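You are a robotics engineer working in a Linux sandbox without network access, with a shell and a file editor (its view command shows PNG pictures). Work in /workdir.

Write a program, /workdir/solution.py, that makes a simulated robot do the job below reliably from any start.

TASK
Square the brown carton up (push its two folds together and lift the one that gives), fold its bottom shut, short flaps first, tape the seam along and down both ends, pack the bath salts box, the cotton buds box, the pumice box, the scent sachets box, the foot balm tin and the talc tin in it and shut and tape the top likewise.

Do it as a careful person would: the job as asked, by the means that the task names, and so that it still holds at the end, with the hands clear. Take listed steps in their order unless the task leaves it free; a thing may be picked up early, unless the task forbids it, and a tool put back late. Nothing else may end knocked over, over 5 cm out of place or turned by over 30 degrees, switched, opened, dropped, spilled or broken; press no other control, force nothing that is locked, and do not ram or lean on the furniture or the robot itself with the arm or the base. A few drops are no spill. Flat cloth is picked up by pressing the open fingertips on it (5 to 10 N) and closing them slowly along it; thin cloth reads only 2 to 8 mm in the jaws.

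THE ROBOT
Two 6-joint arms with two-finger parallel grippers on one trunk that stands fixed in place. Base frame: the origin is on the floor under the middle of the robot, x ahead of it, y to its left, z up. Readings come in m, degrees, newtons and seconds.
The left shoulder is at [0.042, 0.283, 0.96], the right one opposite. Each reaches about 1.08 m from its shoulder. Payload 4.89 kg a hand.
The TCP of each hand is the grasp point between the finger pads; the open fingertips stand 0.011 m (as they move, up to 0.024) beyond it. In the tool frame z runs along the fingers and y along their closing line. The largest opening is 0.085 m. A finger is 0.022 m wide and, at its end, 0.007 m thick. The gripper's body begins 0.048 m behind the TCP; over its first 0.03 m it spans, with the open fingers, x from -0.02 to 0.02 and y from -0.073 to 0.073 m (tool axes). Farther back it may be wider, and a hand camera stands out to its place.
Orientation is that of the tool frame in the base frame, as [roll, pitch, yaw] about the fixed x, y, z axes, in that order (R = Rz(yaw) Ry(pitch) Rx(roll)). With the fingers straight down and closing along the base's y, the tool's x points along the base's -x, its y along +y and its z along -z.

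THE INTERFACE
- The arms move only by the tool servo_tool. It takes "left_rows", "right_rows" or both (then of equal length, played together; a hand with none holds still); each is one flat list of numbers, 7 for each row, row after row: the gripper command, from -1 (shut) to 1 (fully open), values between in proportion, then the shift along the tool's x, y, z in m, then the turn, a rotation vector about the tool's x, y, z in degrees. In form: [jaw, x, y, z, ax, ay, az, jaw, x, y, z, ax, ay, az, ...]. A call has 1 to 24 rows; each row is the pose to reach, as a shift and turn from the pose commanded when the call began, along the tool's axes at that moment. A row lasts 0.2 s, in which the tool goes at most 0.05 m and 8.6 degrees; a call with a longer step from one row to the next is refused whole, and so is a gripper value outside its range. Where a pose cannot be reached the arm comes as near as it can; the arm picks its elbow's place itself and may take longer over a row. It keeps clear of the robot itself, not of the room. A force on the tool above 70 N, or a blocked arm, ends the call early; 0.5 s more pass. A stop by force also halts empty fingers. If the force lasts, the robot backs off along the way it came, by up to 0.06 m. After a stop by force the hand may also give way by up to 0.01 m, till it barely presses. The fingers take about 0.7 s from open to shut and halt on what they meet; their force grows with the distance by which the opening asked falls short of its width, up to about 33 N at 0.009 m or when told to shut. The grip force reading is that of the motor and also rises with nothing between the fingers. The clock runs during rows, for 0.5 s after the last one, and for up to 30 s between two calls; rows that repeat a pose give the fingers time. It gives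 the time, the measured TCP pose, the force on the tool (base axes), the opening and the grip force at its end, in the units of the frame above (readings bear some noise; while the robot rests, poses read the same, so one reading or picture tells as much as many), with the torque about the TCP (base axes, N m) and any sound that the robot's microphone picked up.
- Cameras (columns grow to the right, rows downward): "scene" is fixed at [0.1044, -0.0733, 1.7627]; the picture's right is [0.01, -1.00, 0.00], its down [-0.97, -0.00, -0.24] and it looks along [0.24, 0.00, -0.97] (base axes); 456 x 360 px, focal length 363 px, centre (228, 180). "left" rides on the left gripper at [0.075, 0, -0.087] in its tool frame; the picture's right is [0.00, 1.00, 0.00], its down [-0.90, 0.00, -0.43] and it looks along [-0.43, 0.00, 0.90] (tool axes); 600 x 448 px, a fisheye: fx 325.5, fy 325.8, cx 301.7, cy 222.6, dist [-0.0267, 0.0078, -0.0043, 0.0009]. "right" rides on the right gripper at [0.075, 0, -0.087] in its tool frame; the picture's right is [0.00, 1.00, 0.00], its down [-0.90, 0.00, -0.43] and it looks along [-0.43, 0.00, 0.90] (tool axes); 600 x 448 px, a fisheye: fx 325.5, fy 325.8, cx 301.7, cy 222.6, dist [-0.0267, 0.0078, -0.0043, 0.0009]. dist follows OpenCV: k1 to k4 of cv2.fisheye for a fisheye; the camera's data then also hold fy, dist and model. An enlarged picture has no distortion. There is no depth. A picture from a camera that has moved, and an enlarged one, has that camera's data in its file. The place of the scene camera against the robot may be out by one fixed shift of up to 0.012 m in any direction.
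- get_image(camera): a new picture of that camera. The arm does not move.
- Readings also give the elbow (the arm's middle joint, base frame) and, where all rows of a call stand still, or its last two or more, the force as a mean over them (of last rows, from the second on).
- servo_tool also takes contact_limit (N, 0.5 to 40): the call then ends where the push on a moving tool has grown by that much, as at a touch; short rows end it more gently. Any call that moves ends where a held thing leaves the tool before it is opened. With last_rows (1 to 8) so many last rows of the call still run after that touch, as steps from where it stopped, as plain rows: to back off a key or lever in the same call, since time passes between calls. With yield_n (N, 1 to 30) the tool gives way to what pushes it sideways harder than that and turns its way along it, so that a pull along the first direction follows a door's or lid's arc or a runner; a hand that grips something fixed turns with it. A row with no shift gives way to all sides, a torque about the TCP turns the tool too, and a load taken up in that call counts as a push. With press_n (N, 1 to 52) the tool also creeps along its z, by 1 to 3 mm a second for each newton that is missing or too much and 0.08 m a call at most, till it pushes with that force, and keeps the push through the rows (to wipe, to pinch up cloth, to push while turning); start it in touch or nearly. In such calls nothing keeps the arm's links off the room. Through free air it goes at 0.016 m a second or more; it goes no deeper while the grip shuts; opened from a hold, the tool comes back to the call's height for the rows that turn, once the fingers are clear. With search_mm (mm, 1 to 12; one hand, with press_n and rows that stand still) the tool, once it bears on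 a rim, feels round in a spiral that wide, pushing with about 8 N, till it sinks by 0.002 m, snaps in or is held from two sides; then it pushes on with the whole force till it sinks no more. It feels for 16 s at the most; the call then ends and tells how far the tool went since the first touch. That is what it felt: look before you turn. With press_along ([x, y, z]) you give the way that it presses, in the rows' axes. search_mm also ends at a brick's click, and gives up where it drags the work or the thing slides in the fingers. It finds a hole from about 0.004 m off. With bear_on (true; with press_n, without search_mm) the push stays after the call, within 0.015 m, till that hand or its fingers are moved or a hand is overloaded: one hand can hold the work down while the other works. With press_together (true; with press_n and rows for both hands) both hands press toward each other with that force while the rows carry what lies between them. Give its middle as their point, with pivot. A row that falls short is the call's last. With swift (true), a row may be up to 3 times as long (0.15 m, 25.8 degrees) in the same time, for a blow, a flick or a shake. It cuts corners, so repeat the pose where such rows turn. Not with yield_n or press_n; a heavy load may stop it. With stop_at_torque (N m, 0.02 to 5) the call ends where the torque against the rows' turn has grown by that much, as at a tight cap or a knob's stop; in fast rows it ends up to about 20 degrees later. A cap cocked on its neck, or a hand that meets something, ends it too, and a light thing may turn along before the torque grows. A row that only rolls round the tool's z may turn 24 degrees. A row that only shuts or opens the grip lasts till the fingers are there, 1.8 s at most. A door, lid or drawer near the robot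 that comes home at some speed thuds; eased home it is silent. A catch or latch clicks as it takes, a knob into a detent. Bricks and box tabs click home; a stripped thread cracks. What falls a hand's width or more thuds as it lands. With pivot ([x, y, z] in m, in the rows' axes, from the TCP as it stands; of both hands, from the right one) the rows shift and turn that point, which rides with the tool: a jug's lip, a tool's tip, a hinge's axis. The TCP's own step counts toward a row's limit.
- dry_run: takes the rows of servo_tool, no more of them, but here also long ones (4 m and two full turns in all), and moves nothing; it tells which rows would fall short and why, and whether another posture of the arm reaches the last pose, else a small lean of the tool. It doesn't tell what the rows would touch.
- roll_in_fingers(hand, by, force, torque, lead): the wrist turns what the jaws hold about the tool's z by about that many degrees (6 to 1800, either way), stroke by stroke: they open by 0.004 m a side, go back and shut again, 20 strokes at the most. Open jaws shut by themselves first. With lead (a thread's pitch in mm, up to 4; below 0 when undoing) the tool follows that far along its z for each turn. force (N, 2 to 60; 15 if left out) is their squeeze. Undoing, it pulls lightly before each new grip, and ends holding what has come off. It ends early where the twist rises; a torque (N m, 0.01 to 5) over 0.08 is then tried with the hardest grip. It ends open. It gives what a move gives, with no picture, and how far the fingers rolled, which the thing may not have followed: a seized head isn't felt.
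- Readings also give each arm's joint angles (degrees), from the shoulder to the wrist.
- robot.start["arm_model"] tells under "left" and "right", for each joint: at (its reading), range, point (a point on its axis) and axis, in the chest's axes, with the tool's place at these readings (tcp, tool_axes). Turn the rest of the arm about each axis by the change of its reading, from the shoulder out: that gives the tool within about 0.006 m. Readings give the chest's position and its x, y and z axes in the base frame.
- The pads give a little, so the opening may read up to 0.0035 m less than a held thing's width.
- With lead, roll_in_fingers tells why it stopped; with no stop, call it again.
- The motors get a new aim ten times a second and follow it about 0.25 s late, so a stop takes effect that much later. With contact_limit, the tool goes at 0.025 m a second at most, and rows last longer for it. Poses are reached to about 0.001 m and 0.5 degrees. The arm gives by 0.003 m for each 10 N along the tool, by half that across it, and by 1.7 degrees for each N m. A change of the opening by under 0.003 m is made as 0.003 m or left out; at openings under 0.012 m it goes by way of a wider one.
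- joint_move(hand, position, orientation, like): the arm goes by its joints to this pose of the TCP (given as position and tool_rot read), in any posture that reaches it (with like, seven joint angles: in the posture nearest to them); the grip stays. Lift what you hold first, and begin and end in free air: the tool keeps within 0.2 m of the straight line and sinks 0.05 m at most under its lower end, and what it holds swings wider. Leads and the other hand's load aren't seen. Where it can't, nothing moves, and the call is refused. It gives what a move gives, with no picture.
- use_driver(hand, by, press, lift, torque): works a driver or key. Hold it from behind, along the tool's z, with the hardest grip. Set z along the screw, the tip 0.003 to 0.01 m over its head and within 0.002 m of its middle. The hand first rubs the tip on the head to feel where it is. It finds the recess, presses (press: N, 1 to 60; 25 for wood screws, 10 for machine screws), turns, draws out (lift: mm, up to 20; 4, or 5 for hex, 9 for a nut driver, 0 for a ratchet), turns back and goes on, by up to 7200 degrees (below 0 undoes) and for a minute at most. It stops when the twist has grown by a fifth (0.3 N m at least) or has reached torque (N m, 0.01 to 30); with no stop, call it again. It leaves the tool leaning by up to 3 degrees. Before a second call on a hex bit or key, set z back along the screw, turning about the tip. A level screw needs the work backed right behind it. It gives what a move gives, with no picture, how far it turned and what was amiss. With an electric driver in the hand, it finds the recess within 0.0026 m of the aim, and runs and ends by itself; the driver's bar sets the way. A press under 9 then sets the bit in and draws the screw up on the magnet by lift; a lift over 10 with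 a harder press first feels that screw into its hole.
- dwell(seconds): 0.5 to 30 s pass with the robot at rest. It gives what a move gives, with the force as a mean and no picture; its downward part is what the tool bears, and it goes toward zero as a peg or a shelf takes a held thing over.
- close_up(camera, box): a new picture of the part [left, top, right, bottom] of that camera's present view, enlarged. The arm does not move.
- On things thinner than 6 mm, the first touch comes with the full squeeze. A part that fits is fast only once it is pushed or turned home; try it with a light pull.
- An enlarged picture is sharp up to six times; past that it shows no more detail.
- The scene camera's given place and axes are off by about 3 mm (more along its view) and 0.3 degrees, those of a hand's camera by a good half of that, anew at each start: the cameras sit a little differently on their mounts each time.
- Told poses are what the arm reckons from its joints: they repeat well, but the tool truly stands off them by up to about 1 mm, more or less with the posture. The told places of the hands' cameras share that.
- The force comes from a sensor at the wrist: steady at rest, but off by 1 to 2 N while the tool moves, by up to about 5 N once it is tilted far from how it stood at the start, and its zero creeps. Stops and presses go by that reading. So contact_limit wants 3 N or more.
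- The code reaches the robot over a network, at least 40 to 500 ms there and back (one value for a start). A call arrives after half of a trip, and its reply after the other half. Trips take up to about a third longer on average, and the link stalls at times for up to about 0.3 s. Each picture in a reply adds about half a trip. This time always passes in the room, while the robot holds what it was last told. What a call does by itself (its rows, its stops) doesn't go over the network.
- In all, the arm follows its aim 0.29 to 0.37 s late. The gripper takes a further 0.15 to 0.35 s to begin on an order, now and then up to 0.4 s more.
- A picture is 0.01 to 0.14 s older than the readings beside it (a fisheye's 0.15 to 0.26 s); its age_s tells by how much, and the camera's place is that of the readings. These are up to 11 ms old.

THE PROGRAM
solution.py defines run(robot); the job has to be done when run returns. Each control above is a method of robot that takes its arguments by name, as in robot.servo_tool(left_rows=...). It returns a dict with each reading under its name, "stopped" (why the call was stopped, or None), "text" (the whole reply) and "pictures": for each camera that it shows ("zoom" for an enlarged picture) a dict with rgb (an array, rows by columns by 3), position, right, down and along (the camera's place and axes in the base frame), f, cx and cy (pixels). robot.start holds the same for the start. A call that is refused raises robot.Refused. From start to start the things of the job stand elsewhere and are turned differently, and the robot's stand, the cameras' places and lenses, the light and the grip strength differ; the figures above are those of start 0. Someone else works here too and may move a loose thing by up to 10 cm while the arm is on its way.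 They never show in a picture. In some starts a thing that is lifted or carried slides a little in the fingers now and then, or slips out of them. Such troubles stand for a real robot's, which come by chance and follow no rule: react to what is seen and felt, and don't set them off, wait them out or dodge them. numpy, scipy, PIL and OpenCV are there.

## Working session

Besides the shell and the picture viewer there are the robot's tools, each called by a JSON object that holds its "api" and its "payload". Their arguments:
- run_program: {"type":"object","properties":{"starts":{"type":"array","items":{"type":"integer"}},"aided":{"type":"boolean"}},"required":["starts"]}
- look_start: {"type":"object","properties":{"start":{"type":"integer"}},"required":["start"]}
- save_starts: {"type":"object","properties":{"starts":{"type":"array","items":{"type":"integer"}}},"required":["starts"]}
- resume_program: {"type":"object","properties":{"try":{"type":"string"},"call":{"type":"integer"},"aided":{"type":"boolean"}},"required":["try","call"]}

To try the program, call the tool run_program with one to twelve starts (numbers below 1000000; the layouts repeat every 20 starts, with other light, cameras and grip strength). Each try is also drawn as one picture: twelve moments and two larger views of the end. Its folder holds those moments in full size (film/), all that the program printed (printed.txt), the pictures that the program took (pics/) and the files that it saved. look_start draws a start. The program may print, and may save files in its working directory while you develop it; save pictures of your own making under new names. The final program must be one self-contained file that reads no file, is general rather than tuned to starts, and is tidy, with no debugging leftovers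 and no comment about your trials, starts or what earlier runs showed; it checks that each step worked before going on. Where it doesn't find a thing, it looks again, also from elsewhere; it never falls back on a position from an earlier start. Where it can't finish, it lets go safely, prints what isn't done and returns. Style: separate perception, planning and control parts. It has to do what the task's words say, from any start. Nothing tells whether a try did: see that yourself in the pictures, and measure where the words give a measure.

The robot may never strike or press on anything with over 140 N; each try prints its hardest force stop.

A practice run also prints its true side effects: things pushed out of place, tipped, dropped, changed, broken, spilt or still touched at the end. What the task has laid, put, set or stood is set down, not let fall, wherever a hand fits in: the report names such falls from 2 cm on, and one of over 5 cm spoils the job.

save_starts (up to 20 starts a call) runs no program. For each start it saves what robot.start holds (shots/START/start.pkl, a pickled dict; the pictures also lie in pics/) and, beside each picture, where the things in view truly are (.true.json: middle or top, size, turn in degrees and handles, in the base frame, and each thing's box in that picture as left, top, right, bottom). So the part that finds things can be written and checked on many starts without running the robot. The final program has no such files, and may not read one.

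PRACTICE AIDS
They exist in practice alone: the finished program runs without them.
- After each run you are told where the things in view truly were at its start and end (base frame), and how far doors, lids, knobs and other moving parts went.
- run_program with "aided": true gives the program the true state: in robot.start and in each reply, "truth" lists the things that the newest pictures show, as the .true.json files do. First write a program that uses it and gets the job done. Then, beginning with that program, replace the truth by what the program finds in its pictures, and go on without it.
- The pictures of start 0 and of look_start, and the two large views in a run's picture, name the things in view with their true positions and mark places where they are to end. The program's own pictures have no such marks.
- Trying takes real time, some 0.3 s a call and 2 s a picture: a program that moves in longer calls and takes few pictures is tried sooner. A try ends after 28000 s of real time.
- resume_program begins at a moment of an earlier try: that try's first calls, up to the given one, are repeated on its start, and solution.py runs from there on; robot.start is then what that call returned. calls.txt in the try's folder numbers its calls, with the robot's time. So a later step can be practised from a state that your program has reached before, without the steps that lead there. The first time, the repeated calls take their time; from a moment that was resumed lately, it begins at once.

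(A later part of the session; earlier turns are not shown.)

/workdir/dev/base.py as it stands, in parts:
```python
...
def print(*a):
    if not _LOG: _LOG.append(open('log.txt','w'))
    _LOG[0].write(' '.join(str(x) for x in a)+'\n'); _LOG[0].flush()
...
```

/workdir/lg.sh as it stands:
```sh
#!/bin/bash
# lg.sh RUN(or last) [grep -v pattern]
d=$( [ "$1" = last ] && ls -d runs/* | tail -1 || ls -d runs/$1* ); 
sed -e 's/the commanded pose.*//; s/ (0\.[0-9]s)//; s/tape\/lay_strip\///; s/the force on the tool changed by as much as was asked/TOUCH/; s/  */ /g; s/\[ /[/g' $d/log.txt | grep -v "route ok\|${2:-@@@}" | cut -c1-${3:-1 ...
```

```bash
cd /workdir && cat tmp/g3.py; python3 tmp/g3.py 044_start3/v0126 044_start3/v0132 044_start22/v0118 044_start22/v0124 044_start37/v0395 044_start37/v0400; cat src/s2_things.py
```

```text
import sys,pickle,numpy as np,cv2
fs=sys.argv[1:]
ims=[]
for f in fs:
    d=pickle.load(open('runs/'+f+'.pkl','rb')); im=np.ascontiguousarray(d['picture']['rgb'][:,:,::-1])
    cv2.putText(im,f,(5,15),0,0.5,(0,255,255),1); ims.append(im)
while len(ims)%3: ims.append(0*ims[0])
cv2.imwrite('tmp/m2.png',np.vstack([np.hstack(ims[i:i+3]) for i in range(0,len(ims),3)]))
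# ======================================================================================
# The things
# ======================================================================================

Box = namedtuple("Box", "frame half")
Colour = namedtuple("Colour", "hue depth glossy")    # depth: the saturation that counts in full
BROWN, RED, DARK = Colour(36, 0.19, False), Colour(3, 0.25, False), Colour(None, 0, False)

# The packing board. Its frame has x away from the robot.
TABLE_Z, BOARD_Z = 0.740, 0.748
BOARD_HALF = np.array([0.17, 0.43])

# The carton, measured between its creases. Flat, its frame has the fold that gives at +x.
HALF_LENGTH, HALF_WIDTH, HALF_HEIGHT = 0.11, 0.075, 0.051
FLAP, CARD = 0.076, 0.003
SHORT_DROP = 0.004      # the short flaps hinge this much nearer to the middle than the long ones
SPRING_BACK = 0.57      # a crease keeps this share of its greatest bend
FLAT_HALF = np.array([HALF_LENGTH + HALF_WIDTH, HALF_HEIGHT + FLAP])

# The tape gun lies on its side. Its frame has x from the handle to the head and z up.
GUN_LEVEL = 0.029       # of that frame over the board
GUN_GRIP = np.array([-0.042, -0.0165, 0.0])
GUN_ROLL = np.array([0.036, 0.011, 0.0])
GUN_RIM = np.array([0.036, 0.0645, -0.025])     # the roll's lower edge, on the side away from the roller
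GUN_ROLLER, ROLLER_RADIUS = np.array([0.1412, -0.0497, 0.0]), 0.012
HANDLE_HALF, HANDLE_WIDTH = np.array([0.063, 0.0105, 0.013]), 0.022     # the width as the jaws read it

# The goods, in the order of packing. Their frames lie in the middle of their bases, with x along
# their lengths. A hand fits into the carton only along its centre line, so they go there in three
# stacks; place tells how far from the carton's middle. The lowest boxes touch the end walls.
Good = namedtuple("Good", "size round colour place")
GOODS = {
    "bath salts box": Good(np.array([0.078, 0.050, 0.036]), False, Colour(277, 0.11, True), -0.071),
    "cotton buds box": Good(np.array([0.072, 0.046, 0.032]), False, Colour(176, 0.14, True), 0.074),
    "pumice box": Good(np.array([0.070, 0.044, 0.028]), False, Colour(33, 0.22, True), -0.072),
    "scent sachets box": Good(np.array([0.064, 0.048, 0.030]), False, Colour(352, 0.09, True), 0.075),
    "foot balm tin": Good(np.array([0.050, 0.050, 0.030]), True, Colour(118, 0.15, True), 0.0025),
    "talc tin": Good(np.array([0.044, 0.044, 0.038]), True, Colour(213, 0.15, True), 0.0025),
}
LID = 0.009     # of a tin, only this much is coloured


class Carton(namedtuple("Carton", "x y yaw skew roll top bottom")):
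    """The opened carton: its place, how far it is out of square, and how it is rolled about the seam.

    roll is 0 when upright; top and bottom tell how far the short and the long flaps are folded in.
    """

    def height(self):
        """Height of its middle over the board."""
        if self.roll % 180:
            return CARD + HALF_WIDTH * cos(self.skew)
        under = self.top if self.roll % 360 else self.bottom
        return HALF_HEIGHT + max(CARD, FLAP * cos(under[1]) - 0.001)

    def frame(self):
        """An upright frame at its middle, with x along the seam toward the right hand's end."""
        return placed(self.x, self.y, BOARD_Z + self.height(), self.yaw)

    def mouth(self):
        """The same frame, raised to the creases of the upper long flaps."""
        return self.frame() @ pose(HALF_HEIGHT * Z)

    def upper(self):
        return self.bottom if self.roll % 360 else self.top

    def folded(self, short, long):
        return self._replace(**{"bottom" if self.roll % 360 else "top": (short, long)})

    def faces(self):
        across = turned(Z, self.skew)[:3, 1]
        ends, sides = (HALF_LENGTH + 0.002) * X, (HALF_WIDTH + 0.002) * across
        faces = []
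        for kind, middle, half, out in ((0, ends, sides, np.cross(across, Z)), (1, sides, ends, Y)):
            height = HALF_HEIGHT + 0.002 - (0 if kind else SHORT_DROP)
            for side in (1, -1):
                bottom, top = ([side * middle + up * height, side * middle + up * (height + FLAP * cos(flaps[kind]))
                                - side * out * FLAP * sin(flaps[kind])] for up, flaps in ((-Z, self.bottom), (Z, self.top)))
                faces += [(a - half, a + half, b + half, b - half) for a, b in (bottom, top, (bottom[0], top[0]))]
        return apply(self.frame() @ turned(X, self.roll), faces)

    def box(self):
        return bounds(self.frame(), self.faces())


def bounds(frame, faces):
    """The least box along the axes of a frame that holds some faces."""
    points = apply(np.linalg.inv(frame), faces.reshape(-1, 3))
    return Box(frame @ pose((points.max(0) + points.min(0)) / 2), np.ptp(points, axis=0) / 2)


def prism(middle, half, height, sides=4):
    """The faces of an upright block, or with more sides of a drum, that stands on middle."""
    angles = (np.arange(sides) + 0.5) * 360 / sides
    ring = np.column_stack([cos(angles) * half[0], sin(angles) * half[1], 0 * angles]) / cos(180 / sides)
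    following, up = np.roll(ring, 1, 0), height * Z
    return middle + np.concatenate([np.stack([ring, following, following + up, ring + up], 1),
                                    np.stack([ring, following, 0 * ring, 0 * ring], 1) + up])


# The rigid things: the faces by which each is seen, their colour, and blocks that hold all of it.
Rigid = namedtuple("Rigid", "faces colour blocks")
FLAT, GUN = "flat carton", "tape gun"
BOARD_FACES = prism(0 * Z, BOARD_HALF, 0.0)
FLAT_FACES = prism(0 * Z, FLAT_HALF, 3 * CARD)
GUN_RED_FACES = np.concatenate([prism(np.array([-0.0895, GUN_GRIP[1], -HANDLE_HALF[2]]), HANDLE_HALF, 2 * HANDLE_HALF[2]),
                                prism(GUN_ROLL + 0.026 * Z, (0.037, 0.037), 0.0, 14)])
GUN_BLOCKS = [prism(np.array([x, y, -GUN_LEVEL]), half, 2 * GUN_LEVEL) for x, y, *half in
              ((-0.088, -0.0165, 0.066, 0.013), (0.033, 0.011, 0.057, 0.054), (0.122, -0.026, 0.032, 0.037))]


def good_faces(good, height):
    """The faces of a good down to some height under its top."""
    return prism((good.size[2] - height) * Z, good.size / 2, height, 14 if good.round else 4)


RIGID = {FLAT: Rigid(FLAT_FACES, BROWN, [FLAT_FACES]), GUN: Rigid(GUN_RED_FACES, RED, GUN_BLOCKS),
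         **{name: Rigid(good_faces(good, LID if good.round else good.size[2]), good.colour, [good_faces(good, good.size[2])])
            for name, good in GOODS.items()}}


def rigid_boxes(name, frame):
    return [bounds(frame, apply(frame, block)) for block in RIGID[name].blocks]
```

View /workdir/tmp/m2.png

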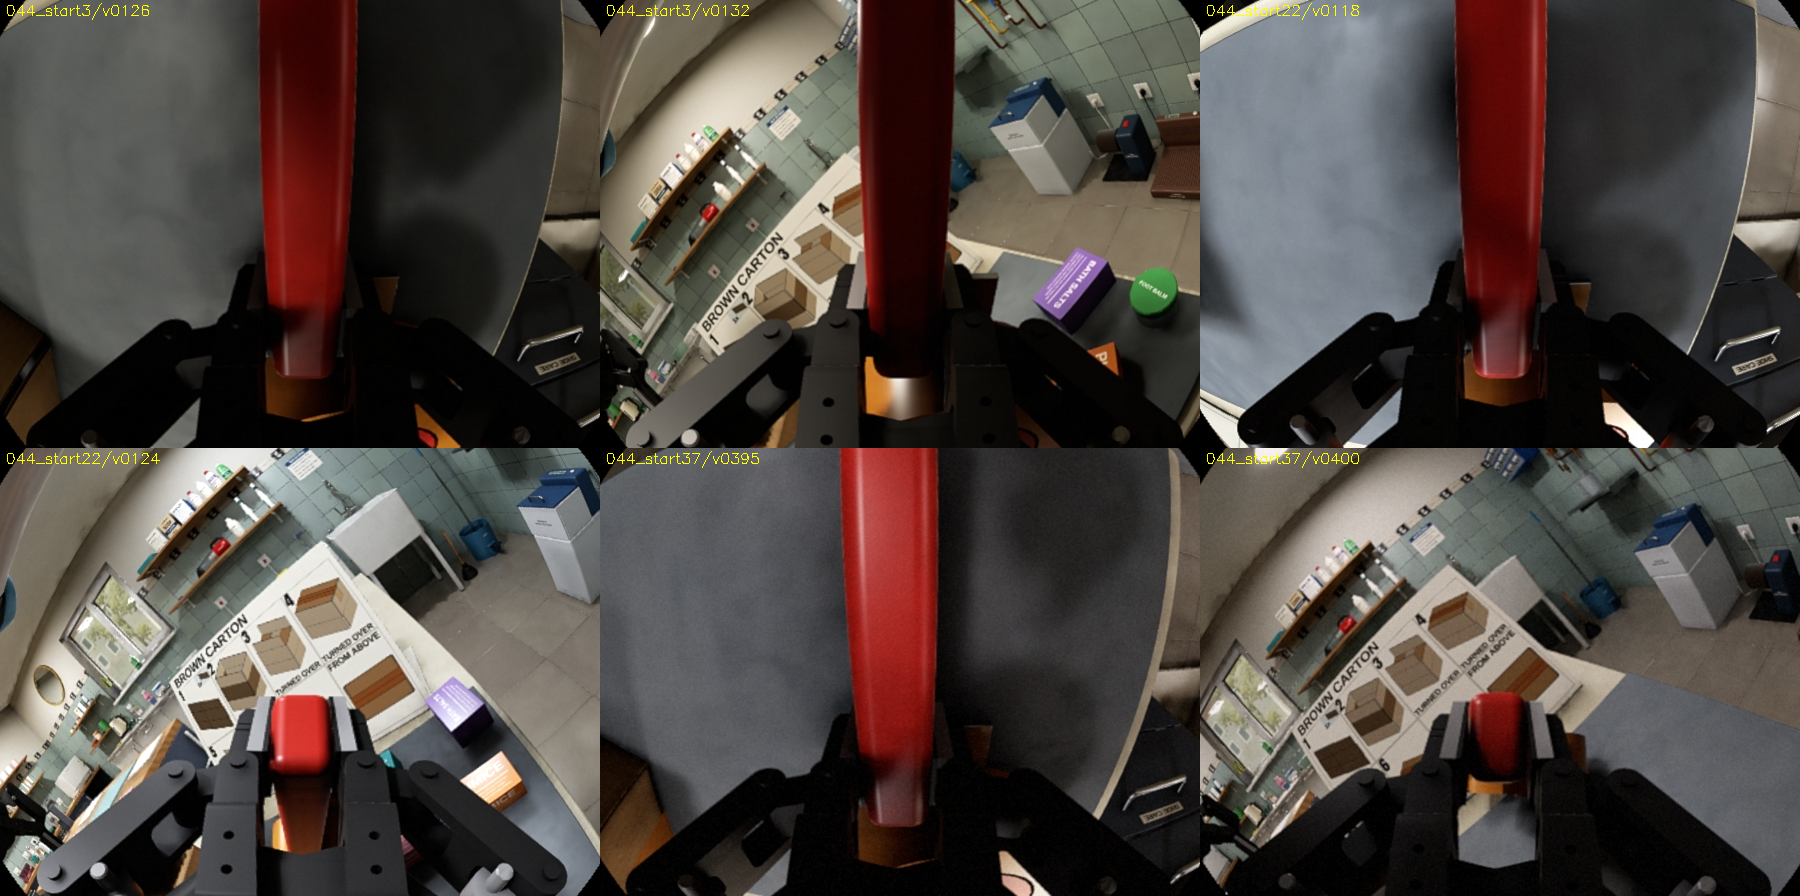

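```bash
cd /workdir && ./lg.sh 044_start31 "MSG\|press/go" 200 | sed -n '/^3[2-9][0-9] /,$p' | cut -c1-200 | head -90
```

```text
320 776 pack_one/take_good/grip l z785 e0.5 F[-0.3 0.8 0.5] T[-0.6 -0.2 0.3] o42.8 g17
321 778 pack_one/take_good l z855 e0.5 F[-0.1 0.5 -0.5] T[-0.8 0.2 -0.1] o42.8 g18
325 782 find_carton sup 0.85 merit 2.79 [469.2 227.2] yaw -110.0 skew 0.0 roll -360 [0 0] [90 90] moved [-2.8 -1.5] | c[472. 225.5 800. ] dir 70.2 c[471.5 225.5 800. ] dir -19.4 kBf=90 ktf=1 kw=91 ftf
326 784 pack_one l z996 e0.4 F[-0.3 0. -0.1] T[0. -0.6 0. ] o42.8 g17
328 792 pack_one l z831 e1.0 F[0.1 0.2 0. ] T[-0.3 0.5 0.4] o42.8 g18
329 793 pack_one l z831 e0.9 F[-0.1 0.4 -0.1] T[-0.6 0.2 0.3] o42.8 g18
330 795 pack_one/put_down l z819 e0.0 F[-0.1 0.2 0.9] T[-0.5 0.1 0.1] o42.8 g17
331 797 pack_one/put_down/let_go/grip l z819 e0.0 F[-0.2 0.2 0.7] T[-0.3 0. 0.1] o52.0 g0
332 800 pack_one/put_down l z984 e1.0 F[-0.2 0.5 -0.1] T[-0.7 -0.2 -0.2] o52.0 g0
332 800 === STEP 11
332 800 plan_packing pumice box ['right'] room 4 lean 36
334 804 near sup 0.90 pumice box [543.5 -204.8] 78.3 err [-0.5 -1.8] -0.7
335 806 pack_one/take_good r z803 e0.5 F[-1.9 -1.1 -0.7] T[1.8 -2.5 -1. ] o53.2 g0
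336 808 pack_one/take_good r z775 e0.5 F[-1.5 -1.1 -0.8] T[1.9 -2.1 -0.6] o53.2 g0
337 810 pack_one/take_good/grip r z775 e0.4 F[-1.8 -1.1 -0.7] T[1.7 -2.4 -0.7] o43.2 g16
338 811 pack_one/take_good r z845 e1.0 F[-1.6 -1.2 -0.9] T[1.7 -2.3 -0.9] o43.2 g16
343 819 find_carton sup 0.84 merit 3.09 [469.6 229.5] yaw -110.2 skew 0.0 roll -360 [0 0] [90 90] moved [-2.4 0.9] | c[471.5 225.5 800. ] dir -19.4 kBf=90 ktf=1 kw=91 fBf=90 ftf=-0 lBf=90 ltf=0 lw=89 
344 821 pack_one r z985 e0.5 F[-1.6 -1.4 -1. ] T[1.9 -2.5 -0.6] o43.2 g16
346 830 pack_one r z799 e0.0 F[-1.1 -0.6 -0.5] T[0.9 -1.5 -0.4] o43.2 g16
347 832 pack_one/back_off r z809 e1.0 F[-1.7 -1.4 -2.1] T[2.8 -2.8 -0.6] o43.2 g16
348 833 pack_one r z809 e0.2 F[-1.3 -0.5 -0.5] T[1.4 -2. -0.7] o43.2 g16
349 835 pack_one r z808 e0.0 F[-2.1 -0.9 -1.4] T[1.9 -3.2 -1.1] o43.2 g16
350 836 pack_one/back_off r z819 e0.8 F[-1.5 -0.8 -1.8] T[2. -2.5 -0.7] o43.2 g15
351 838 pack_one r z819 e0.5 F[-1.3 -1.3 -1.1] T[1.8 -2.2 -0.4] o43.2 g15
352 840 pack_one r z800 e0.0 F[-1.4 -0.5 -0.9] T[1. -2.1 -0.6] o43.2 g15
353 842 pack_one/back_off r z811 e1.0 F[-1.6 -1. -2.1] T[2.5 -2.7 -0.6] o43.2 g16
353 842 SETBACK <run_path>.Setback: the pumice box does not go down into the carton ['pack_one']
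354 844 get_clear/get_clear/back_off r z910 e0.2 F[-1.9 -1.3 -1.9] T[2.7 -2.9 -0.9] o43.2 g15
356 851 empty_hands/put_back r z793 e7.6 F[-6.3 -2.3 19.8] T[4.5 -7. -0.4] o43.7 g17
357 852 empty_hands/put_back/put_down r z793 e0.0 F[-4. -2.5 2.6] T[2.1 -3.3 -1.1] o43.7 g17
358 854 empty_hands/put_back/put_down/let_go/grip r z793 e1.0 F[-2.3 -2.4 1.5] T[1.5 -3.1 -1.2] o53.6 g0
359 855 empty_hands/put_back/put_down r z862 e1.7 F[-2.1 -1. -1. ] T[2.1 -3. -1.3] o53.6 g0
363 862 find_carton sup 0.10 merit -1.46 [457.7 210.6] yaw -126.4 skew 0.0 roll -360 [0 0] [90 90] moved [-14.3 -18.1] | c[538.5 64. 800. ] dir -15.9 kBf=90 ktf=-1 kw=91 ftf=-1 ltf=-1 rBf=90 rtf=-0 rw
367 869 find_carton sup 0.81 merit 3.30 [537.6 63.7] yaw -107.5 skew 0.0 roll -360 [0 0] [90 90] moved [65.5 -165. ] | c[538.5 64. 800. ] dir 73.1 c[538.5 64. 800. ] dir -15.9 kBf=90 ktf=-1 kw=91 ftf=
367 869 search sup 0.19 pumice box [354.9 634.6] 2.9 err [-222.1 561.6] 10.9
367 869 plan_carry 39 [531.7 108.1] -109 roll -360 [[0, 38, 1, 1], [0, 38, 1, 1]] (4.1s)
373 887 find_carton sup 0.89 merit 3.10 [537.3 65. ] yaw -106.9 skew 0.0 roll -360 [0 0] [90 90] moved [-0.3 1.3] | c[538.5 64. 800. ] dir 73.1 ftf=-1 lBf=90 ltf=-1 lw=89 rBf=90 rtf=-0 rw=89
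374 890 pack_one/make_way/carry l z811 e0.6 F[0.4 1.3 1.3] T[-0.3 0.7 0. ] o54.8 g0 r z811 e0.2 F[-1.5 -0.8 -1.2] T[2. -2.4 -0.7] o55.2 g0
375 892 pack_one/make_way/carry l z811 e2.7 F[4.9 8.9 -0.1] T[-0.2 0.7 2.6] o55.6 g2 r z811 e2.1 F[-6. -9.4 -1.2] T[2.4 -2.6 1.9] o55.9 g2
376 894 pack_one/make_way/carry l z812 e3.7 F[6.7 11.9 0.2] T[0.1 0.7 3.3] o55.6 g2 r z811 e2.8 F[-7.6 -11.4 -1.1] T[2. -2.6 2.3] o55.9 g2
377 895 pack_one/make_way/carry l z812 e4.2 F[6.5 11.8 -0.2] T[0.3 0.7 3.2] o55.6 g2 r z811 e3.4 F[-7.5 -12.8 -0.9] T[2.1 -2.7 2.6] o55.9 g3
378 897 pack_one/make_way/carry l z818 e4.7 F[7.3 12.1 0.7] T[1.6 -0.2 2.9] o55.6 g3 r z815 e3.9 F[-9. -12.3 -3. ] T[0.5 -2.6 2.5] o55.9 g3
379 898 pack_one/make_way/carry l z812 e5.2 F[7. 10.8 1.1] T[1.6 1. 2.8] o55.6 g3 r z811 e3.0 F[-8.8 -10.2 0.2] T[1.2 -2.2 2.5] o55.9 g4
380 900 pack_one/make_way/carry l z810 e0.6 F[0.5 0.8 1.3] T[0.2 0.4 -0.3] o54.8 g0 r z811 e0.8 F[-2.4 -0.6 -1. ] T[1.6 -3.2 -1.3] o55.2 g0
381 902 pack_one/make_way/carry l z861 e0.9 F[0.9 1.8 0.7] T[-1.2 1.3 -0.7] o54.8 g0 r z861 e0.2 F[-1.9 -0.7 -2. ] T[2.3 -3. -1. ] o55.2 g0
384 905 find_carton sup 0.85 merit 3.36 [531.9 109.5] yaw -109.0 skew 0.0 roll -360 [0 0] [90 90] moved [0.2 1.4] | c[533. 108. 800.] dir 71.2 c[533. 108. 800.] dir -18.2 ktf=-1 kw=91 ftf=-1 ltf=-1 lw
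384 905 find_carton sup 0.87 merit 3.45 [531.9 109.6] yaw -109.0 skew 0.0 roll -360 [0 0] [90 90] moved [-5.7 45.9] | c[533. 108. 800.] dir 71.2 c[533. 108. 800.] dir -18.2 ktf=-1 kw=91 ftf=-1 ltf=-1 
384 905 plan_packing pumice box ['right'] room 3 lean 36
387 914 near sup 0.00 pumice box [543.5 -204.8] 78.3 err [-28.5 -319.8] 89.3
391 920 near sup 0.03 pumice box [541. -212.6] 78.4 err [-31. -327.6] 89.4
391 920 search sup 0.18 pumice box [369.8 -214.8] 90.2 err [-202.2 -329.8] -78.8
395 928 near sup 0.04 pumice box [370. -209.4] 92.0 err [-202. -324.4] -77.0
395 928 search sup 0.24 pumice box [339.2 -23.1] 62.9 err [-232.8 -138.1] 73.9
400 941 near sup 0.04 pumice box [346.6 -28.6] 60.3 err [-225.4 -143.6] 71.3
400 941 search sup 0.18 pumice box [663.6 -243.7] 45.6 err [91.6 -358.7] 56.6
400 941 SETBACK <run_path>.Setback: the pumice box is not to be seen ['pack_one', 'take_good', 'locate']
403 945 find_carton sup 0.82 merit 3.50 [530.9 109. ] yaw -109.1 skew 0.0 roll -360 [0 0] [90 90] moved [-1. -0.6] | c[533. 108. 800.] dir 71.2 c[533. 108. 800.] dir -18.2 ktf=-1 kw=91 ftf=-1 ltf=-1 l
403 945 search sup 0.09 pumice box [572.6 -241.4] 89.6 err [0.6 -356.4] -79.4
403 945 plan_packing bath salts box ['right'] room 10 lean 24
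405 950 near sup 0.92 bath salts box [613.4 -179.4] 89.9 err [-0.6 -0.4] -0.1
406 952 pack_one/take_good r z820 e0.7 F[-1. -1.5 -0.3] T[1.9 -1.3 0. ] o70.3 g0
407 954 pack_one/take_good r z784 e0.2 F[-1.1 -1.2 0.2] T[1.3 -1.5 0. ] o70.3 g0
408 956 pack_one/take_good/grip r z784 e0.2 F[-1.3 -1.6 0.6] T[2. -1.5 0.1] o49.2 g17
409 958 pack_one/take_good r z855 e0.9 F[-0.9 -1.5 -2.3] T[2.2 -1.3 -0.3] o49.2 g16
414 964 find_carton sup 0.88 merit 3.52 [530.1 109.4] yaw -108.9 skew 0.0 roll -360 [0 0] [90 90] moved [-0.9 0.4] | c[533. 108. 800.] dir 71.2 c[533. 108. 800.] dir -18.2 ktf=-1 kw=91 ftf=-1 lBf=90 l
415 966 pack_one r z995 e0.4 F[-1. -1.2 -1.6] T[1.5 -1.7 0. ] o49.2 g16
417 975 pack_one r z819 e0.0 F[-0.7 -0.7 -2. ] T[1.1 -1.3 0.1] o49.2 g16
418 977 pack_one/back_off r z829 e1.0 F[-0.8 -0.7 -2.3] T[1.1 -1.3 0. ] o49.2 g16
419 978 pack_one r z830 e0.7 F[-0.8 -0.8 -2.3] T[1.2 -1.3 0. ] o49.2 g16
420 980 pack_one r z819 e0.0 F[-1.3 -0.8 -2.4] T[1.3 -2. -0.2] o49.2 g16
421 982 pack_one/back_off r z829 e0.5 F[-0.6 -1.3 -2.9] T[2.3 -1.1 0.2] o49.2 g16
422 983 pack_one r z829 e0.3 F[-0.8 -1.6 -2.4] T[2.3 -1.4 0.3] o49.2 g16
423 985 pack_one r z817 e0.0 F[-0.8 -1. -2.1] T[1.7 -1.8 0. ] o49.2 g17
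424 986 pack_one/back_off r z827 e0.3 F[-0.8 -1.2 -2.7] T[2. -1.6 0.1] o49.2 g16
424 986 SETBACK <run_path>.Setback: the bath salts box does not go down into the carton ['pack_one']
425 989 get_clear/get_clear/back_off r z928 e0.4 F[-0.4 -1.4 -2.2] T[1.9 -0.7 0.5] o49.2 g16
425 989 === STEP 12
427 995 empty_hands/put_back r z834 e0.0 F[-3.8 0. 3.2] T[-0.1 -0.1 0. ] o49.6 g18
427 995 SETBACK <run_path>.Setback: stopped in row 4 (right hand): the force on the tool passed its limit at 88 N (the readings are from after the stop); 
429 998 empty_hands/put_back r z824 e0.0 F[-2.7 0.1 4.8] T[-3.1 -2.4 -0.6] o49.2 g18
429 998 SETBACK <run_path>.Setback: stopped in row 5 (right hand): the force on the tool passed its limit at 71 N (the readings are from after the stop); 
431 1001 empty_hands/put_back r z816 e22.6 F[4.9 0. 48.8] T[-25.2 11. 5.2] o49.2 g19
432 1002 empty_hands/put_back/put_down r z814 e0.0 F[-2.7 -2.2 2.6] T[-3. -0.5 -0.7] o49.2 g18
433 1005 empty_hands/put_back/put_down/let_go/grip r z816 e1.9 F[-1.7 -1.9 4.2] T[-3. 0.5 0.6] o70.3 g0
434 1007 empty_hands/put_back/put_down r z884 e1.0 F[-0.8 -1.1 -1.2] T[2. -1.1 -0.1] o70.8 g0
437 1009 find_carton sup 0.07 merit -2.17 [557.1 117.8] yaw -111.4 skew 0.0 roll -360 [0 0] [90 90] moved [26.1 8.9] | c[622. -173. 800.] dir 72.9 c[622. -173. 800.] dir -16.6 kBf=90 ktf=-1 kw=91 ftf=
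440 1014 find_carton sup 0.15 merit -1.09 [413.4 37.1] yaw -140.4 skew 0.0 roll -360 [0 0] [90 90] moved [-117.5 -71.8] | c[622. -173. 800.] dir -16.6 ktf=-1 kw=91 ltf=-1 rtf=13
443 1019 find_carton sup 0.12 merit -0.90 [655.3 56.3] yaw -106.8 skew 0.0 roll -360 [0 0] [90 90] moved [124.4 -52.7] | c[622. -173. 800.] dir -16.6 ktf=-1 kw=91 ftf=-4 ltf=-1 lw=89 rtf=13
443 1019 SETBACK <run_path>.Setback: the carton is not to be seen as it should be ['locate_carton']
```

```bash
cd /workdir && python3 - <<'E'
import cv2,glob,numpy as np
ims=[]
for s in (33,31,22,37):
    fs=sorted(glob.glob('runs/044_start%d/film/*'%s)); print(s,[f.split('/')[-1] for f in fs][-3:])
    im=cv2.imread(fs[-1]); ims.append(cv2.resize(im,(760,int(760*im.shape[0]/im.shape[1]))))
cv2.imwrite('tmp/m.png',np.vstack([np.hstack(ims[:2]),np.hstack(ims[2:])]))
E
```

```text
33 ['09_774s.png', '10_895s.png', '11_1076s.png']
31 ['09_782s.png', '10_887s.png', '11_1020s.png']
22 ['09_297s.png', '10_359s.png', '11_435s.png']
37 ['09_760s.png', '10_884s.png', '11_1020s.png']
```

```bash
cd /workdir && ./lg.sh 044_start22 "press/go" 170 | sed -n '/^118 /,/^150 /p' | head -22; echo; ./lg.sh 044_start33 "press/go" 170 | sed -n '/^41[4-9] /,$p' | head -14; echo;  ./lg.sh 044_start37 "press/go" 170 | sed -n '/^395 /,/^402 /p'; echo; ./lg.sh 044_start21 "MSG" 200 | grep -B7 "not between" | cut -c1-200;  ./lg.sh 044_start32 "MSG" 150 | grep -B4 -A9 "in the way" | cut -c1-150;  ./lg.sh 044_start38 "MSG" 150 | grep -B6 -A9 "not in the fing" | cut -c1-150
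```

```text
118 287 handle_gauge du 0.0 dw 0.0 true du 7.6 dw 0.5
119 291 tape/take_gun l z832 e1.0 F[-4.1 -2.7 -3.9] T[2. 0.9 5.7] o22.0 g36
120 293 tape/take_gun l z901 e0.7 F[-5. -3.1 -5. ] T[0.9 0.3 6.6] o22.0 g36
124 304 handle_gauge du -2.1 dw -19.2 true du 88.9 dw -95.3
127 304 find_carton sup 0.70 merit 1.74 [585.9 146.8] yaw -137.4 skew 0.0 roll -180 [0 0] [85 48] moved [-1.9 7.9] | c[584.5 145. 874. ] dir 131.0 kBf=50 ktf=1 kw=92 fBf=
128 308 hold_down r z945 e4.6 F[0.8 0.9 11. ] T[-0.4 -1. 0.7] o84.3 g4
129 312 hold_down bear z936 F[-2. -1.4 25. ] T[0.2 -0.6 0. ]
130 315 land/go l z983 e3.6 F[-9.8 -8.5 -2.3] T[-7.2 8.3 4.2] o23.1 g36
135 323 SETBACK <run_path>.Setback: the gun turns in the fingers ['tape', 'lay_strip', 'press', 'go']
136 326 get_clear/get_clear/back_off l z1086 e1.2 F[-8. -5.5 -4.2] T[-3.3 8.1 7.1] o25.9 g36
137 329 get_clear/get_clear/back_off r z1024 e12.4 F[-0.6 -0.1 0.9] T[0.1 -0.8 -0.1] o85.0 g0
138 329 handle_gauge du 0.5 dw -3.1 true du 86.9 dw -118.8
140 337 MSG left hand out of reach, approached as far as the arm can: row 3 (row 3: the arm is stretched; short by 0.008 m and 1.0 degrees)
140 337 joints [-1.8 47.7 52.3 21.5 -0.6 -62.9 0.2 5.2 76.8 88.2 96.9 -12.8]
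140 337 route OFF crossing ['left'] [19.5 -20.5 25.8 -18. -48.3 2.6 15.2 17.2 -18.2 5.2 6.9 2.2]
141 338 MSG left hand out of reach, approached as far as the arm can: row 1 (row 1: the arm is stretched; short by 0.031 m and 4.0 degrees)
141 338 joints [-2. 47.7 52.6 22.7 -0.3 -62.3 -1.6 3.1 79.1 87.8 96.1 -13.1]
141 338 route OFF crossing ['left'] [19.3 -20.5 26.1 -16.8 -48. 3.2 13.4 15.1 -15.9 4.8 6.1 1.9]
142 339 MSG left hand out of reach, approached as far as the arm can: row 1 (row 1: the arm is stretched; short by 0.03 m and 4.0 degrees)
142 339 joints [-2.2 47.3 53.5 24.8 0. -61.2 -3.3 1.4 80.9 87. 95.2 -13.1]
142 339 route OFF crossing ['left'] [19.1 -20.9 27. -14.7 -47.7 4.3 11.7 13.4 -14.1 4. 5.2 1.9]
145 346 empty_hands/put_gun_back l z838 e4.1 F[-7.6 -2.8 7.2] T[-5.5 -11. 1.9] o22.7 g36

415 1010 MSG heard: snap
415 1010 go l z1051 e1.1 F[-0.9 0. -7.3] T[0.3 -4.3 1.2] o22.4 g35
416 1012 back_off r z921 e7.1 F[-1.2 -1.5 1. ] T[1. -1.7 -1.6] o17.6 g0
417 1012 handle_gauge du 1.0 dw 1.6 true du 7.1 dw -5.2
419 1018 MSG stopped in row 8 (left hand): the held thing left the tool; 
419 1018 SETBACK <run_path>.Setback: stopped in row 8 (left hand): the held thing left the tool; 
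420 1021 MSG heard: thud
420 1021 empty_hands/let_go/grip l z966 e0.2 F[-0.5 0.5 -1.4] T[-1.5 -0.9 0.6] o85.0 g0
424 1030 near sup 0.00 tape gun [389.9 464.4] -2.0 err [-277.1 32.4] 23.0
424 1030 search sup 0.18 tape gun [166.6 568.3] -9.1 err [-500.4 136.3] 15.9
429 1042 near sup 0.00 tape gun [166.6 568.3] -9.1 err [-500.4 136.3] 15.9
429 1042 search sup 0.03 tape gun [211.3 317.8] 178.7 err [-455.7 -114.2] 23.7
433 1049 near sup 0.00 tape gun [166.6 568.3] -9.1 err [-500.4 136.3] 15.9
433 1049 search sup 0.11 tape gun [192.1 423. ] -81.4 err [-474.9 -9. ] -56.4

395 909 handle_gauge du 0.0 dw 0.0 true du 1.2 dw -0.4
396 913 tape/take_gun l z832 e0.5 F[-4.6 3.1 -9.4] T[-9.7 1.1 6.7] o22.1 g37
397 915 tape/take_gun l z902 e0.7 F[-4.3 3.5 -9.2] T[-9.6 1.3 6.1] o22.1 g37
400 924 handle_gauge du 1.2 dw 5.4 true du 60.5 dw -210.9
403 924 find_carton sup 0.87 merit 2.61 [469.2 91.7] yaw -112.1 skew 0.0 roll 0 [85 48] [90 90] moved [-5.7 -1.2] | c[470. 88. 800.] dir 68.0 c[470. 88. 800.] dir -22.2 k
404 928 hold_down r z875 e3.7 F[0.2 -2.6 8.1] T[1. 0.2 0.9] o84.0 g3
405 932 hold_down bear z865 F[-2.3 -6.1 22.9] T[1.8 -0.1 2.5]
406 934 land/go l z912 e0.7 F[-4.9 -2.7 -3.9] T[-6.2 -11.8 1.6] o22.1 g37
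414 947 SETBACK <run_path>.Setback: the roller does not meet the carton ['tape', 'lay_strip', 'press']
415 949 MSG left hand out of reach, approached as far as the arm can: row 6 (row 6: the arm would meet the other arm; short by 0.003 m and 0.0 degrees)
415 949 get_clear/get_clear/back_off l z977 e0.0 F[-5. -0.3 -11.8] T[-4.3 -2.9 3. ] o22.1 g36
416 952 get_clear/get_clear/back_off r z951 e11.1 F[-1.2 -0.3 -1.4] T[-0.6 -1.3 0.6] o85.0 g0
417 952 handle_gauge du -1.5 dw -6.6 true du 53.1 dw -223.7
421 965 empty_hands/put_gun_back l z839 e3.0 F[-7.7 3.6 4.2] T[-17.4 -11.8 3.9] o26.5 g37
422 969 empty_hands/put_gun_back l z786 e4.1 F[-0.4 -2.5 4.6] T[3. -3.7 -2.3] o22.1 g37
423 970 MSG stopped in row 3 (left hand): TOUCH; 
423 970 empty_hands/put_gun_back/put_down l z786 e0.0 F[-0.6 -0.7 -1.5] T[1. 3.1 -0.5] o22.1 g37
424 972 empty_hands/put_gun_back/put_down/let_go/grip l z785 e0.6 F[0.1 -0.2 -0.5] T[0.4 0.1 -0.2] o55.6 g0
425 974 empty_hands/put_gun_back/put_down l z855 e1.5 F[-0.1 -1.1 -0.9] T[1.6 -0.4 -0.2] o55.6 g0
428 977 find_carton sup 0.86 merit 4.23 [472.2 89.6] yaw -111.8 skew 0.0 roll 0 [85 48] [90 90] moved [-2.6 -3.3] | c[471. 89.5 800. ] dir 67.9 c[471. 89.5 800. ] dir -22
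428 977 search sup 0.30 tape gun [605.1 359.3] -19.5 err [53.1 -39.7] -16.5
432 987 near sup 0.18 tape gun [446.5 398.7] -5.8 err [-105.5 -0.3] -2.8
432 987 search sup 0.82 tape gun [551. 396.2] -2.2 err [-1. -2.8] 0.8
432 987 plan_carry 30 [472.1 53.8] -120 roll 0 [[0, 48, -1, 1], [0, 38, 1, 1]] (4.4s)
437 999 find_carton sup 0.86 merit 3.96 [470.6 89. ] yaw -112.1 skew 0.0 roll 0 [85 48] [90 90] moved [-1.7 -0.6] | c[471. 89.5 800. ] dir 67.9 c[471. 89.5 800. ] dir -22
438 1002 tape/make_way/carry l z808 e1.1 F[-2.5 3.1 -2.7] T[-6.3 -1. 3.9] o55.2 g0 r z811 e0.8 F[-1.7 -1.7 -1.7] T[3. -2.6 -0.9] o55.2 g0
439 1004 tape/make_way/carry l z808 e2.6 F[-1.7 11. -5. ] T[-6.4 -1.3 3.3] o55.6 g1 r z811 e2.2 F[-4.5 -8.6 -0.9] T[2.6 -2.7 -1.9] o55.6 g0
440 1006 tape/make_way/carry l z808 e4.0 F[0.6 13.6 -5.3] T[-5.5 -1.4 3.2] o55.6 g2 r z811 e3.4 F[-6.7 -12.1 -0.9] T[2. -2.7 -1.9] o55.6 g1
441 1007 tape/make_way/carry l z808 e4.7 F[1.5 16.3 -6.1] T[-5.4 -1.3 2.9] o55.6 g1 r z811 e4.1 F[-7.5 -15.2 -0.4] T[1.3 -2.6 -2. ] o56.1 g2
442 1008 tape/make_way/carry l z814 e5.1 F[2.9 15.7 -5.2] T[-4.2 -1.1 3. ] o56.1 g2 r z816 e3.7 F[-7.1 -13.8 -3.8] T[0.1 -1.8 -1.9] o55.6 g0
443 1010 tape/make_way/carry l z808 e5.0 F[3.7 16.3 -4. ] T[-3.2 -0.9 2.6] o56.1 g2 r z811 e4.0 F[-8. -13.7 -2.1] T[0.8 -3. -2.2] o55.6 g2
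444 1012 tape/make_way/carry l z807 e0.2 F[-2.8 2.1 -2.5] T[-4.9 -1. 3.8] o55.2 g0 r z810 e0.9 F[-2.4 -1. -2. ] T[2.8 -3.5 -1.4] o55.2 g0
445 1013 tape/make_way/carry l z857 e0.2 F[-3.4 2.8 -3.1] T[-5.9 -1.2 4.9] o55.2 g0 r z861 e0.2 F[-2. -0.8 -2.3] T[2.4 -3.5 -1.1] o55.2 g0
448 1016 find_carton sup 0.85 merit 3.98 [473. 55.2] yaw -119.7 skew 0.0 roll 0 [85 48] [90 90] moved [0.9 1.4] | c[471. 54. 800.] dir 60.0 c[471. 54.5 800. ] dir -30.3 k
448 1016 find_carton sup 0.85 merit 3.96 [473. 55.2] yaw -119.6 skew 0.0 roll 0 [85 48] [90 90] moved [0.8 -34.4] | c[471. 54. 800.] dir 60.0 c[471. 54.5 800. ] dir -30.3
448 1016 SETBACK <run_path>.Setback: the arms have no room ['tape', 'take_gun', 'pick_option']
448 1016 === STEP 16

34 82 plan_carry 73 [395.2 154.6] -110 roll -180 [[30, 38, 1, 1], [30, 48, -1, 1]] (11.2s)
39 103 find_carton sup 0.86 merit 3.56 [450.7 246.2] yaw 258.6 skew 28.1 roll -90 [0 0] [0 0] moved [0.7 -0.5] | c[450.5 247.5 818. ] dir 78.4 c[451. 247.5 818. ] dir 78.5 kBf=0 ktf=0 kw=118 lBf=0 ltf
40 105 turn/carry l z825 e0.5 F[1.2 0.3 -0.3] T[-0.3 0.9 -0.8] o55.1 g0 r z822 e0.7 F[-0.6 -1.4 0. ] T[1.7 -0.1 1.1] o55.1 g0
41 108 turn/carry l z826 e1.2 F[0.2 3.8 1.5] T[-0.5 0.8 -1.2] o56.1 g1 r z822 e1.2 F[-0.3 -4.8 -0.5] T[1.7 0.3 0.4] o55.1 g0
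42 109 turn/carry l z826 e1.2 F[0.7 3.7 0.9] T[-0.7 0.3 -1.1] o56.1 g0 r z822 e0.3 F[-0.6 -4.5 -0.9] T[2.9 -0.2 0.7] o55.1 g1
43 110 turn/carry l z826 e0.8 F[1.5 3. 0.6] T[-0.7 1. -1.7] o56.1 g0 r z822 e0.3 F[-0.8 -4.5 -0.7] T[3.4 -0.3 1.2] o55.1 g0
44 112 turn/carry l z826 e1.0 F[1.3 3.7 1.2] T[-0.2 1.3 -1.6] o56.1 g1 r z822 e0.5 F[-0.4 -4.9 -1. ] T[4.1 -0.3 1.4] o55.1 g0
44 112 SETBACK <run_path>.Setback: the carton is not between the hands ['<lambda>', 'turn', 'carry']
197 458 plan_packing bath salts box ['right'] room 10 lean 24
199 464 near sup 0.75 bath salts box [489.5 -157.9] 6.3 err [-2.5 0.1] 0.3
200 465 pack_one/take_good r z819 e0.5 F[-0.3 -0.7 -0.8] T[0.9 -1. 0.4] o70.3 g0
201 467 pack_one/take_good r z803 e0.0 F[0.2 0. 0.6] T[0.2 -0.6 0.4] o70.3 g0
201 467 SETBACK <run_path>.Setback: something is in the way at the bath salts box ['pack_one', 'take_good']
205 476 find_carton sup 0.77 merit 2.78 [400.1 194.4] yaw -101.1 skew 0.0 roll -360 [0 0] [90 90] moved [-3.3 -0.4] | c[403.5 195. 800. ] dir 79.9 c[4
205 476 plan_packing bath salts box ['right'] room 10 lean 24
207 480 near sup 0.34 bath salts box [478.1 -169.3] 6.1 err [-3.9 23.7] 0.1
211 488 near sup 0.16 bath salts box [476.9 -154.1] 6.0 err [-5.1 38.9] 0.0
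211 488 search sup 0.95 bath salts box [482.2 -192.9] 5.2 err [0.2 0.1] -0.8
211 488 plan_packing bath salts box ['right'] room 10 lean 24
213 494 near sup 0.88 bath salts box [480.5 -192.6] 6.1 err [-1.5 0.4] 0.1
214 495 pack_one/take_good r z820 e0.2 F[-0.2 -0.6 -0.3] T[0.9 -0.6 0.4] o70.3 g0
215 498 pack_one/take_good r z783 e0.5 F[0.6 -0.9 -0.7] T[1.4 0.1 0.8] o70.3 g0
242 577 plan_packing pumice box ['right'] room 10 lean 24
244 582 near sup 0.76 pumice box [416.6 -346.3] 85.3 err [-1.4 -2.3] -0.7
245 584 pack_one/take_good r z804 e0.5 F[-2.3 0.9 1.7] T[0.2 -3.3 1.2] o64.0 g0
246 586 pack_one/take_good r z777 e0.5 F[-1.9 0.9 1.7] T[0.5 -3. 1. ] o64.0 g0
247 588 pack_one/take_good/grip r z777 e0.5 F[-2.1 0.9 1.8] T[0.4 -3.2 1.2] o40.0 g0
248 590 pack_one/take_good/grip r z777 e0.5 F[-2.2 0.8 1.7] T[0.6 -3.3 1.2] o64.0 g0
248 590 SETBACK <run_path>.Setback: the pumice box is not in the fingers ['pack_one', 'take_good']
251 597 find_carton sup 0.87 merit 4.21 [447. 82.7] yaw -110.5 skew 0.0 roll -360 [0 0] [90 90] moved [-0. 1.6] | c[446. 82. 800.] dir 69.6 ktf=1 ftf=
251 597 search sup 0.71 pumice box [501.4 -353.4] 83.7 err [3.4 -9.4] -2.3
251 597 plan_packing pumice box ['right'] room 10 lean 24
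253 602 near sup 0.00 pumice box [416.6 -346.3] 85.3 err [-81.4 -2.3] -0.7
257 608 near sup 0.00 pumice box [416.4 -348.9] 85.2 err [-81.6 -4.9] -0.8
257 608 search sup 0.97 pumice box [497.8 -344.4] 86.9 err [-0.2 -0.4] 0.9
257 608 plan_packing pumice box ['right'] room 10 lean 24
259 611 near sup 0.75 pumice box [497.8 -346.3] 86.0 err [-0.2 -2.3] 0.0
260 613 pack_one/take_good r z804 e1.0 F[-2.1 0.8 1.6] T[0.2 -3.1 1.1] o64.0 g0
```

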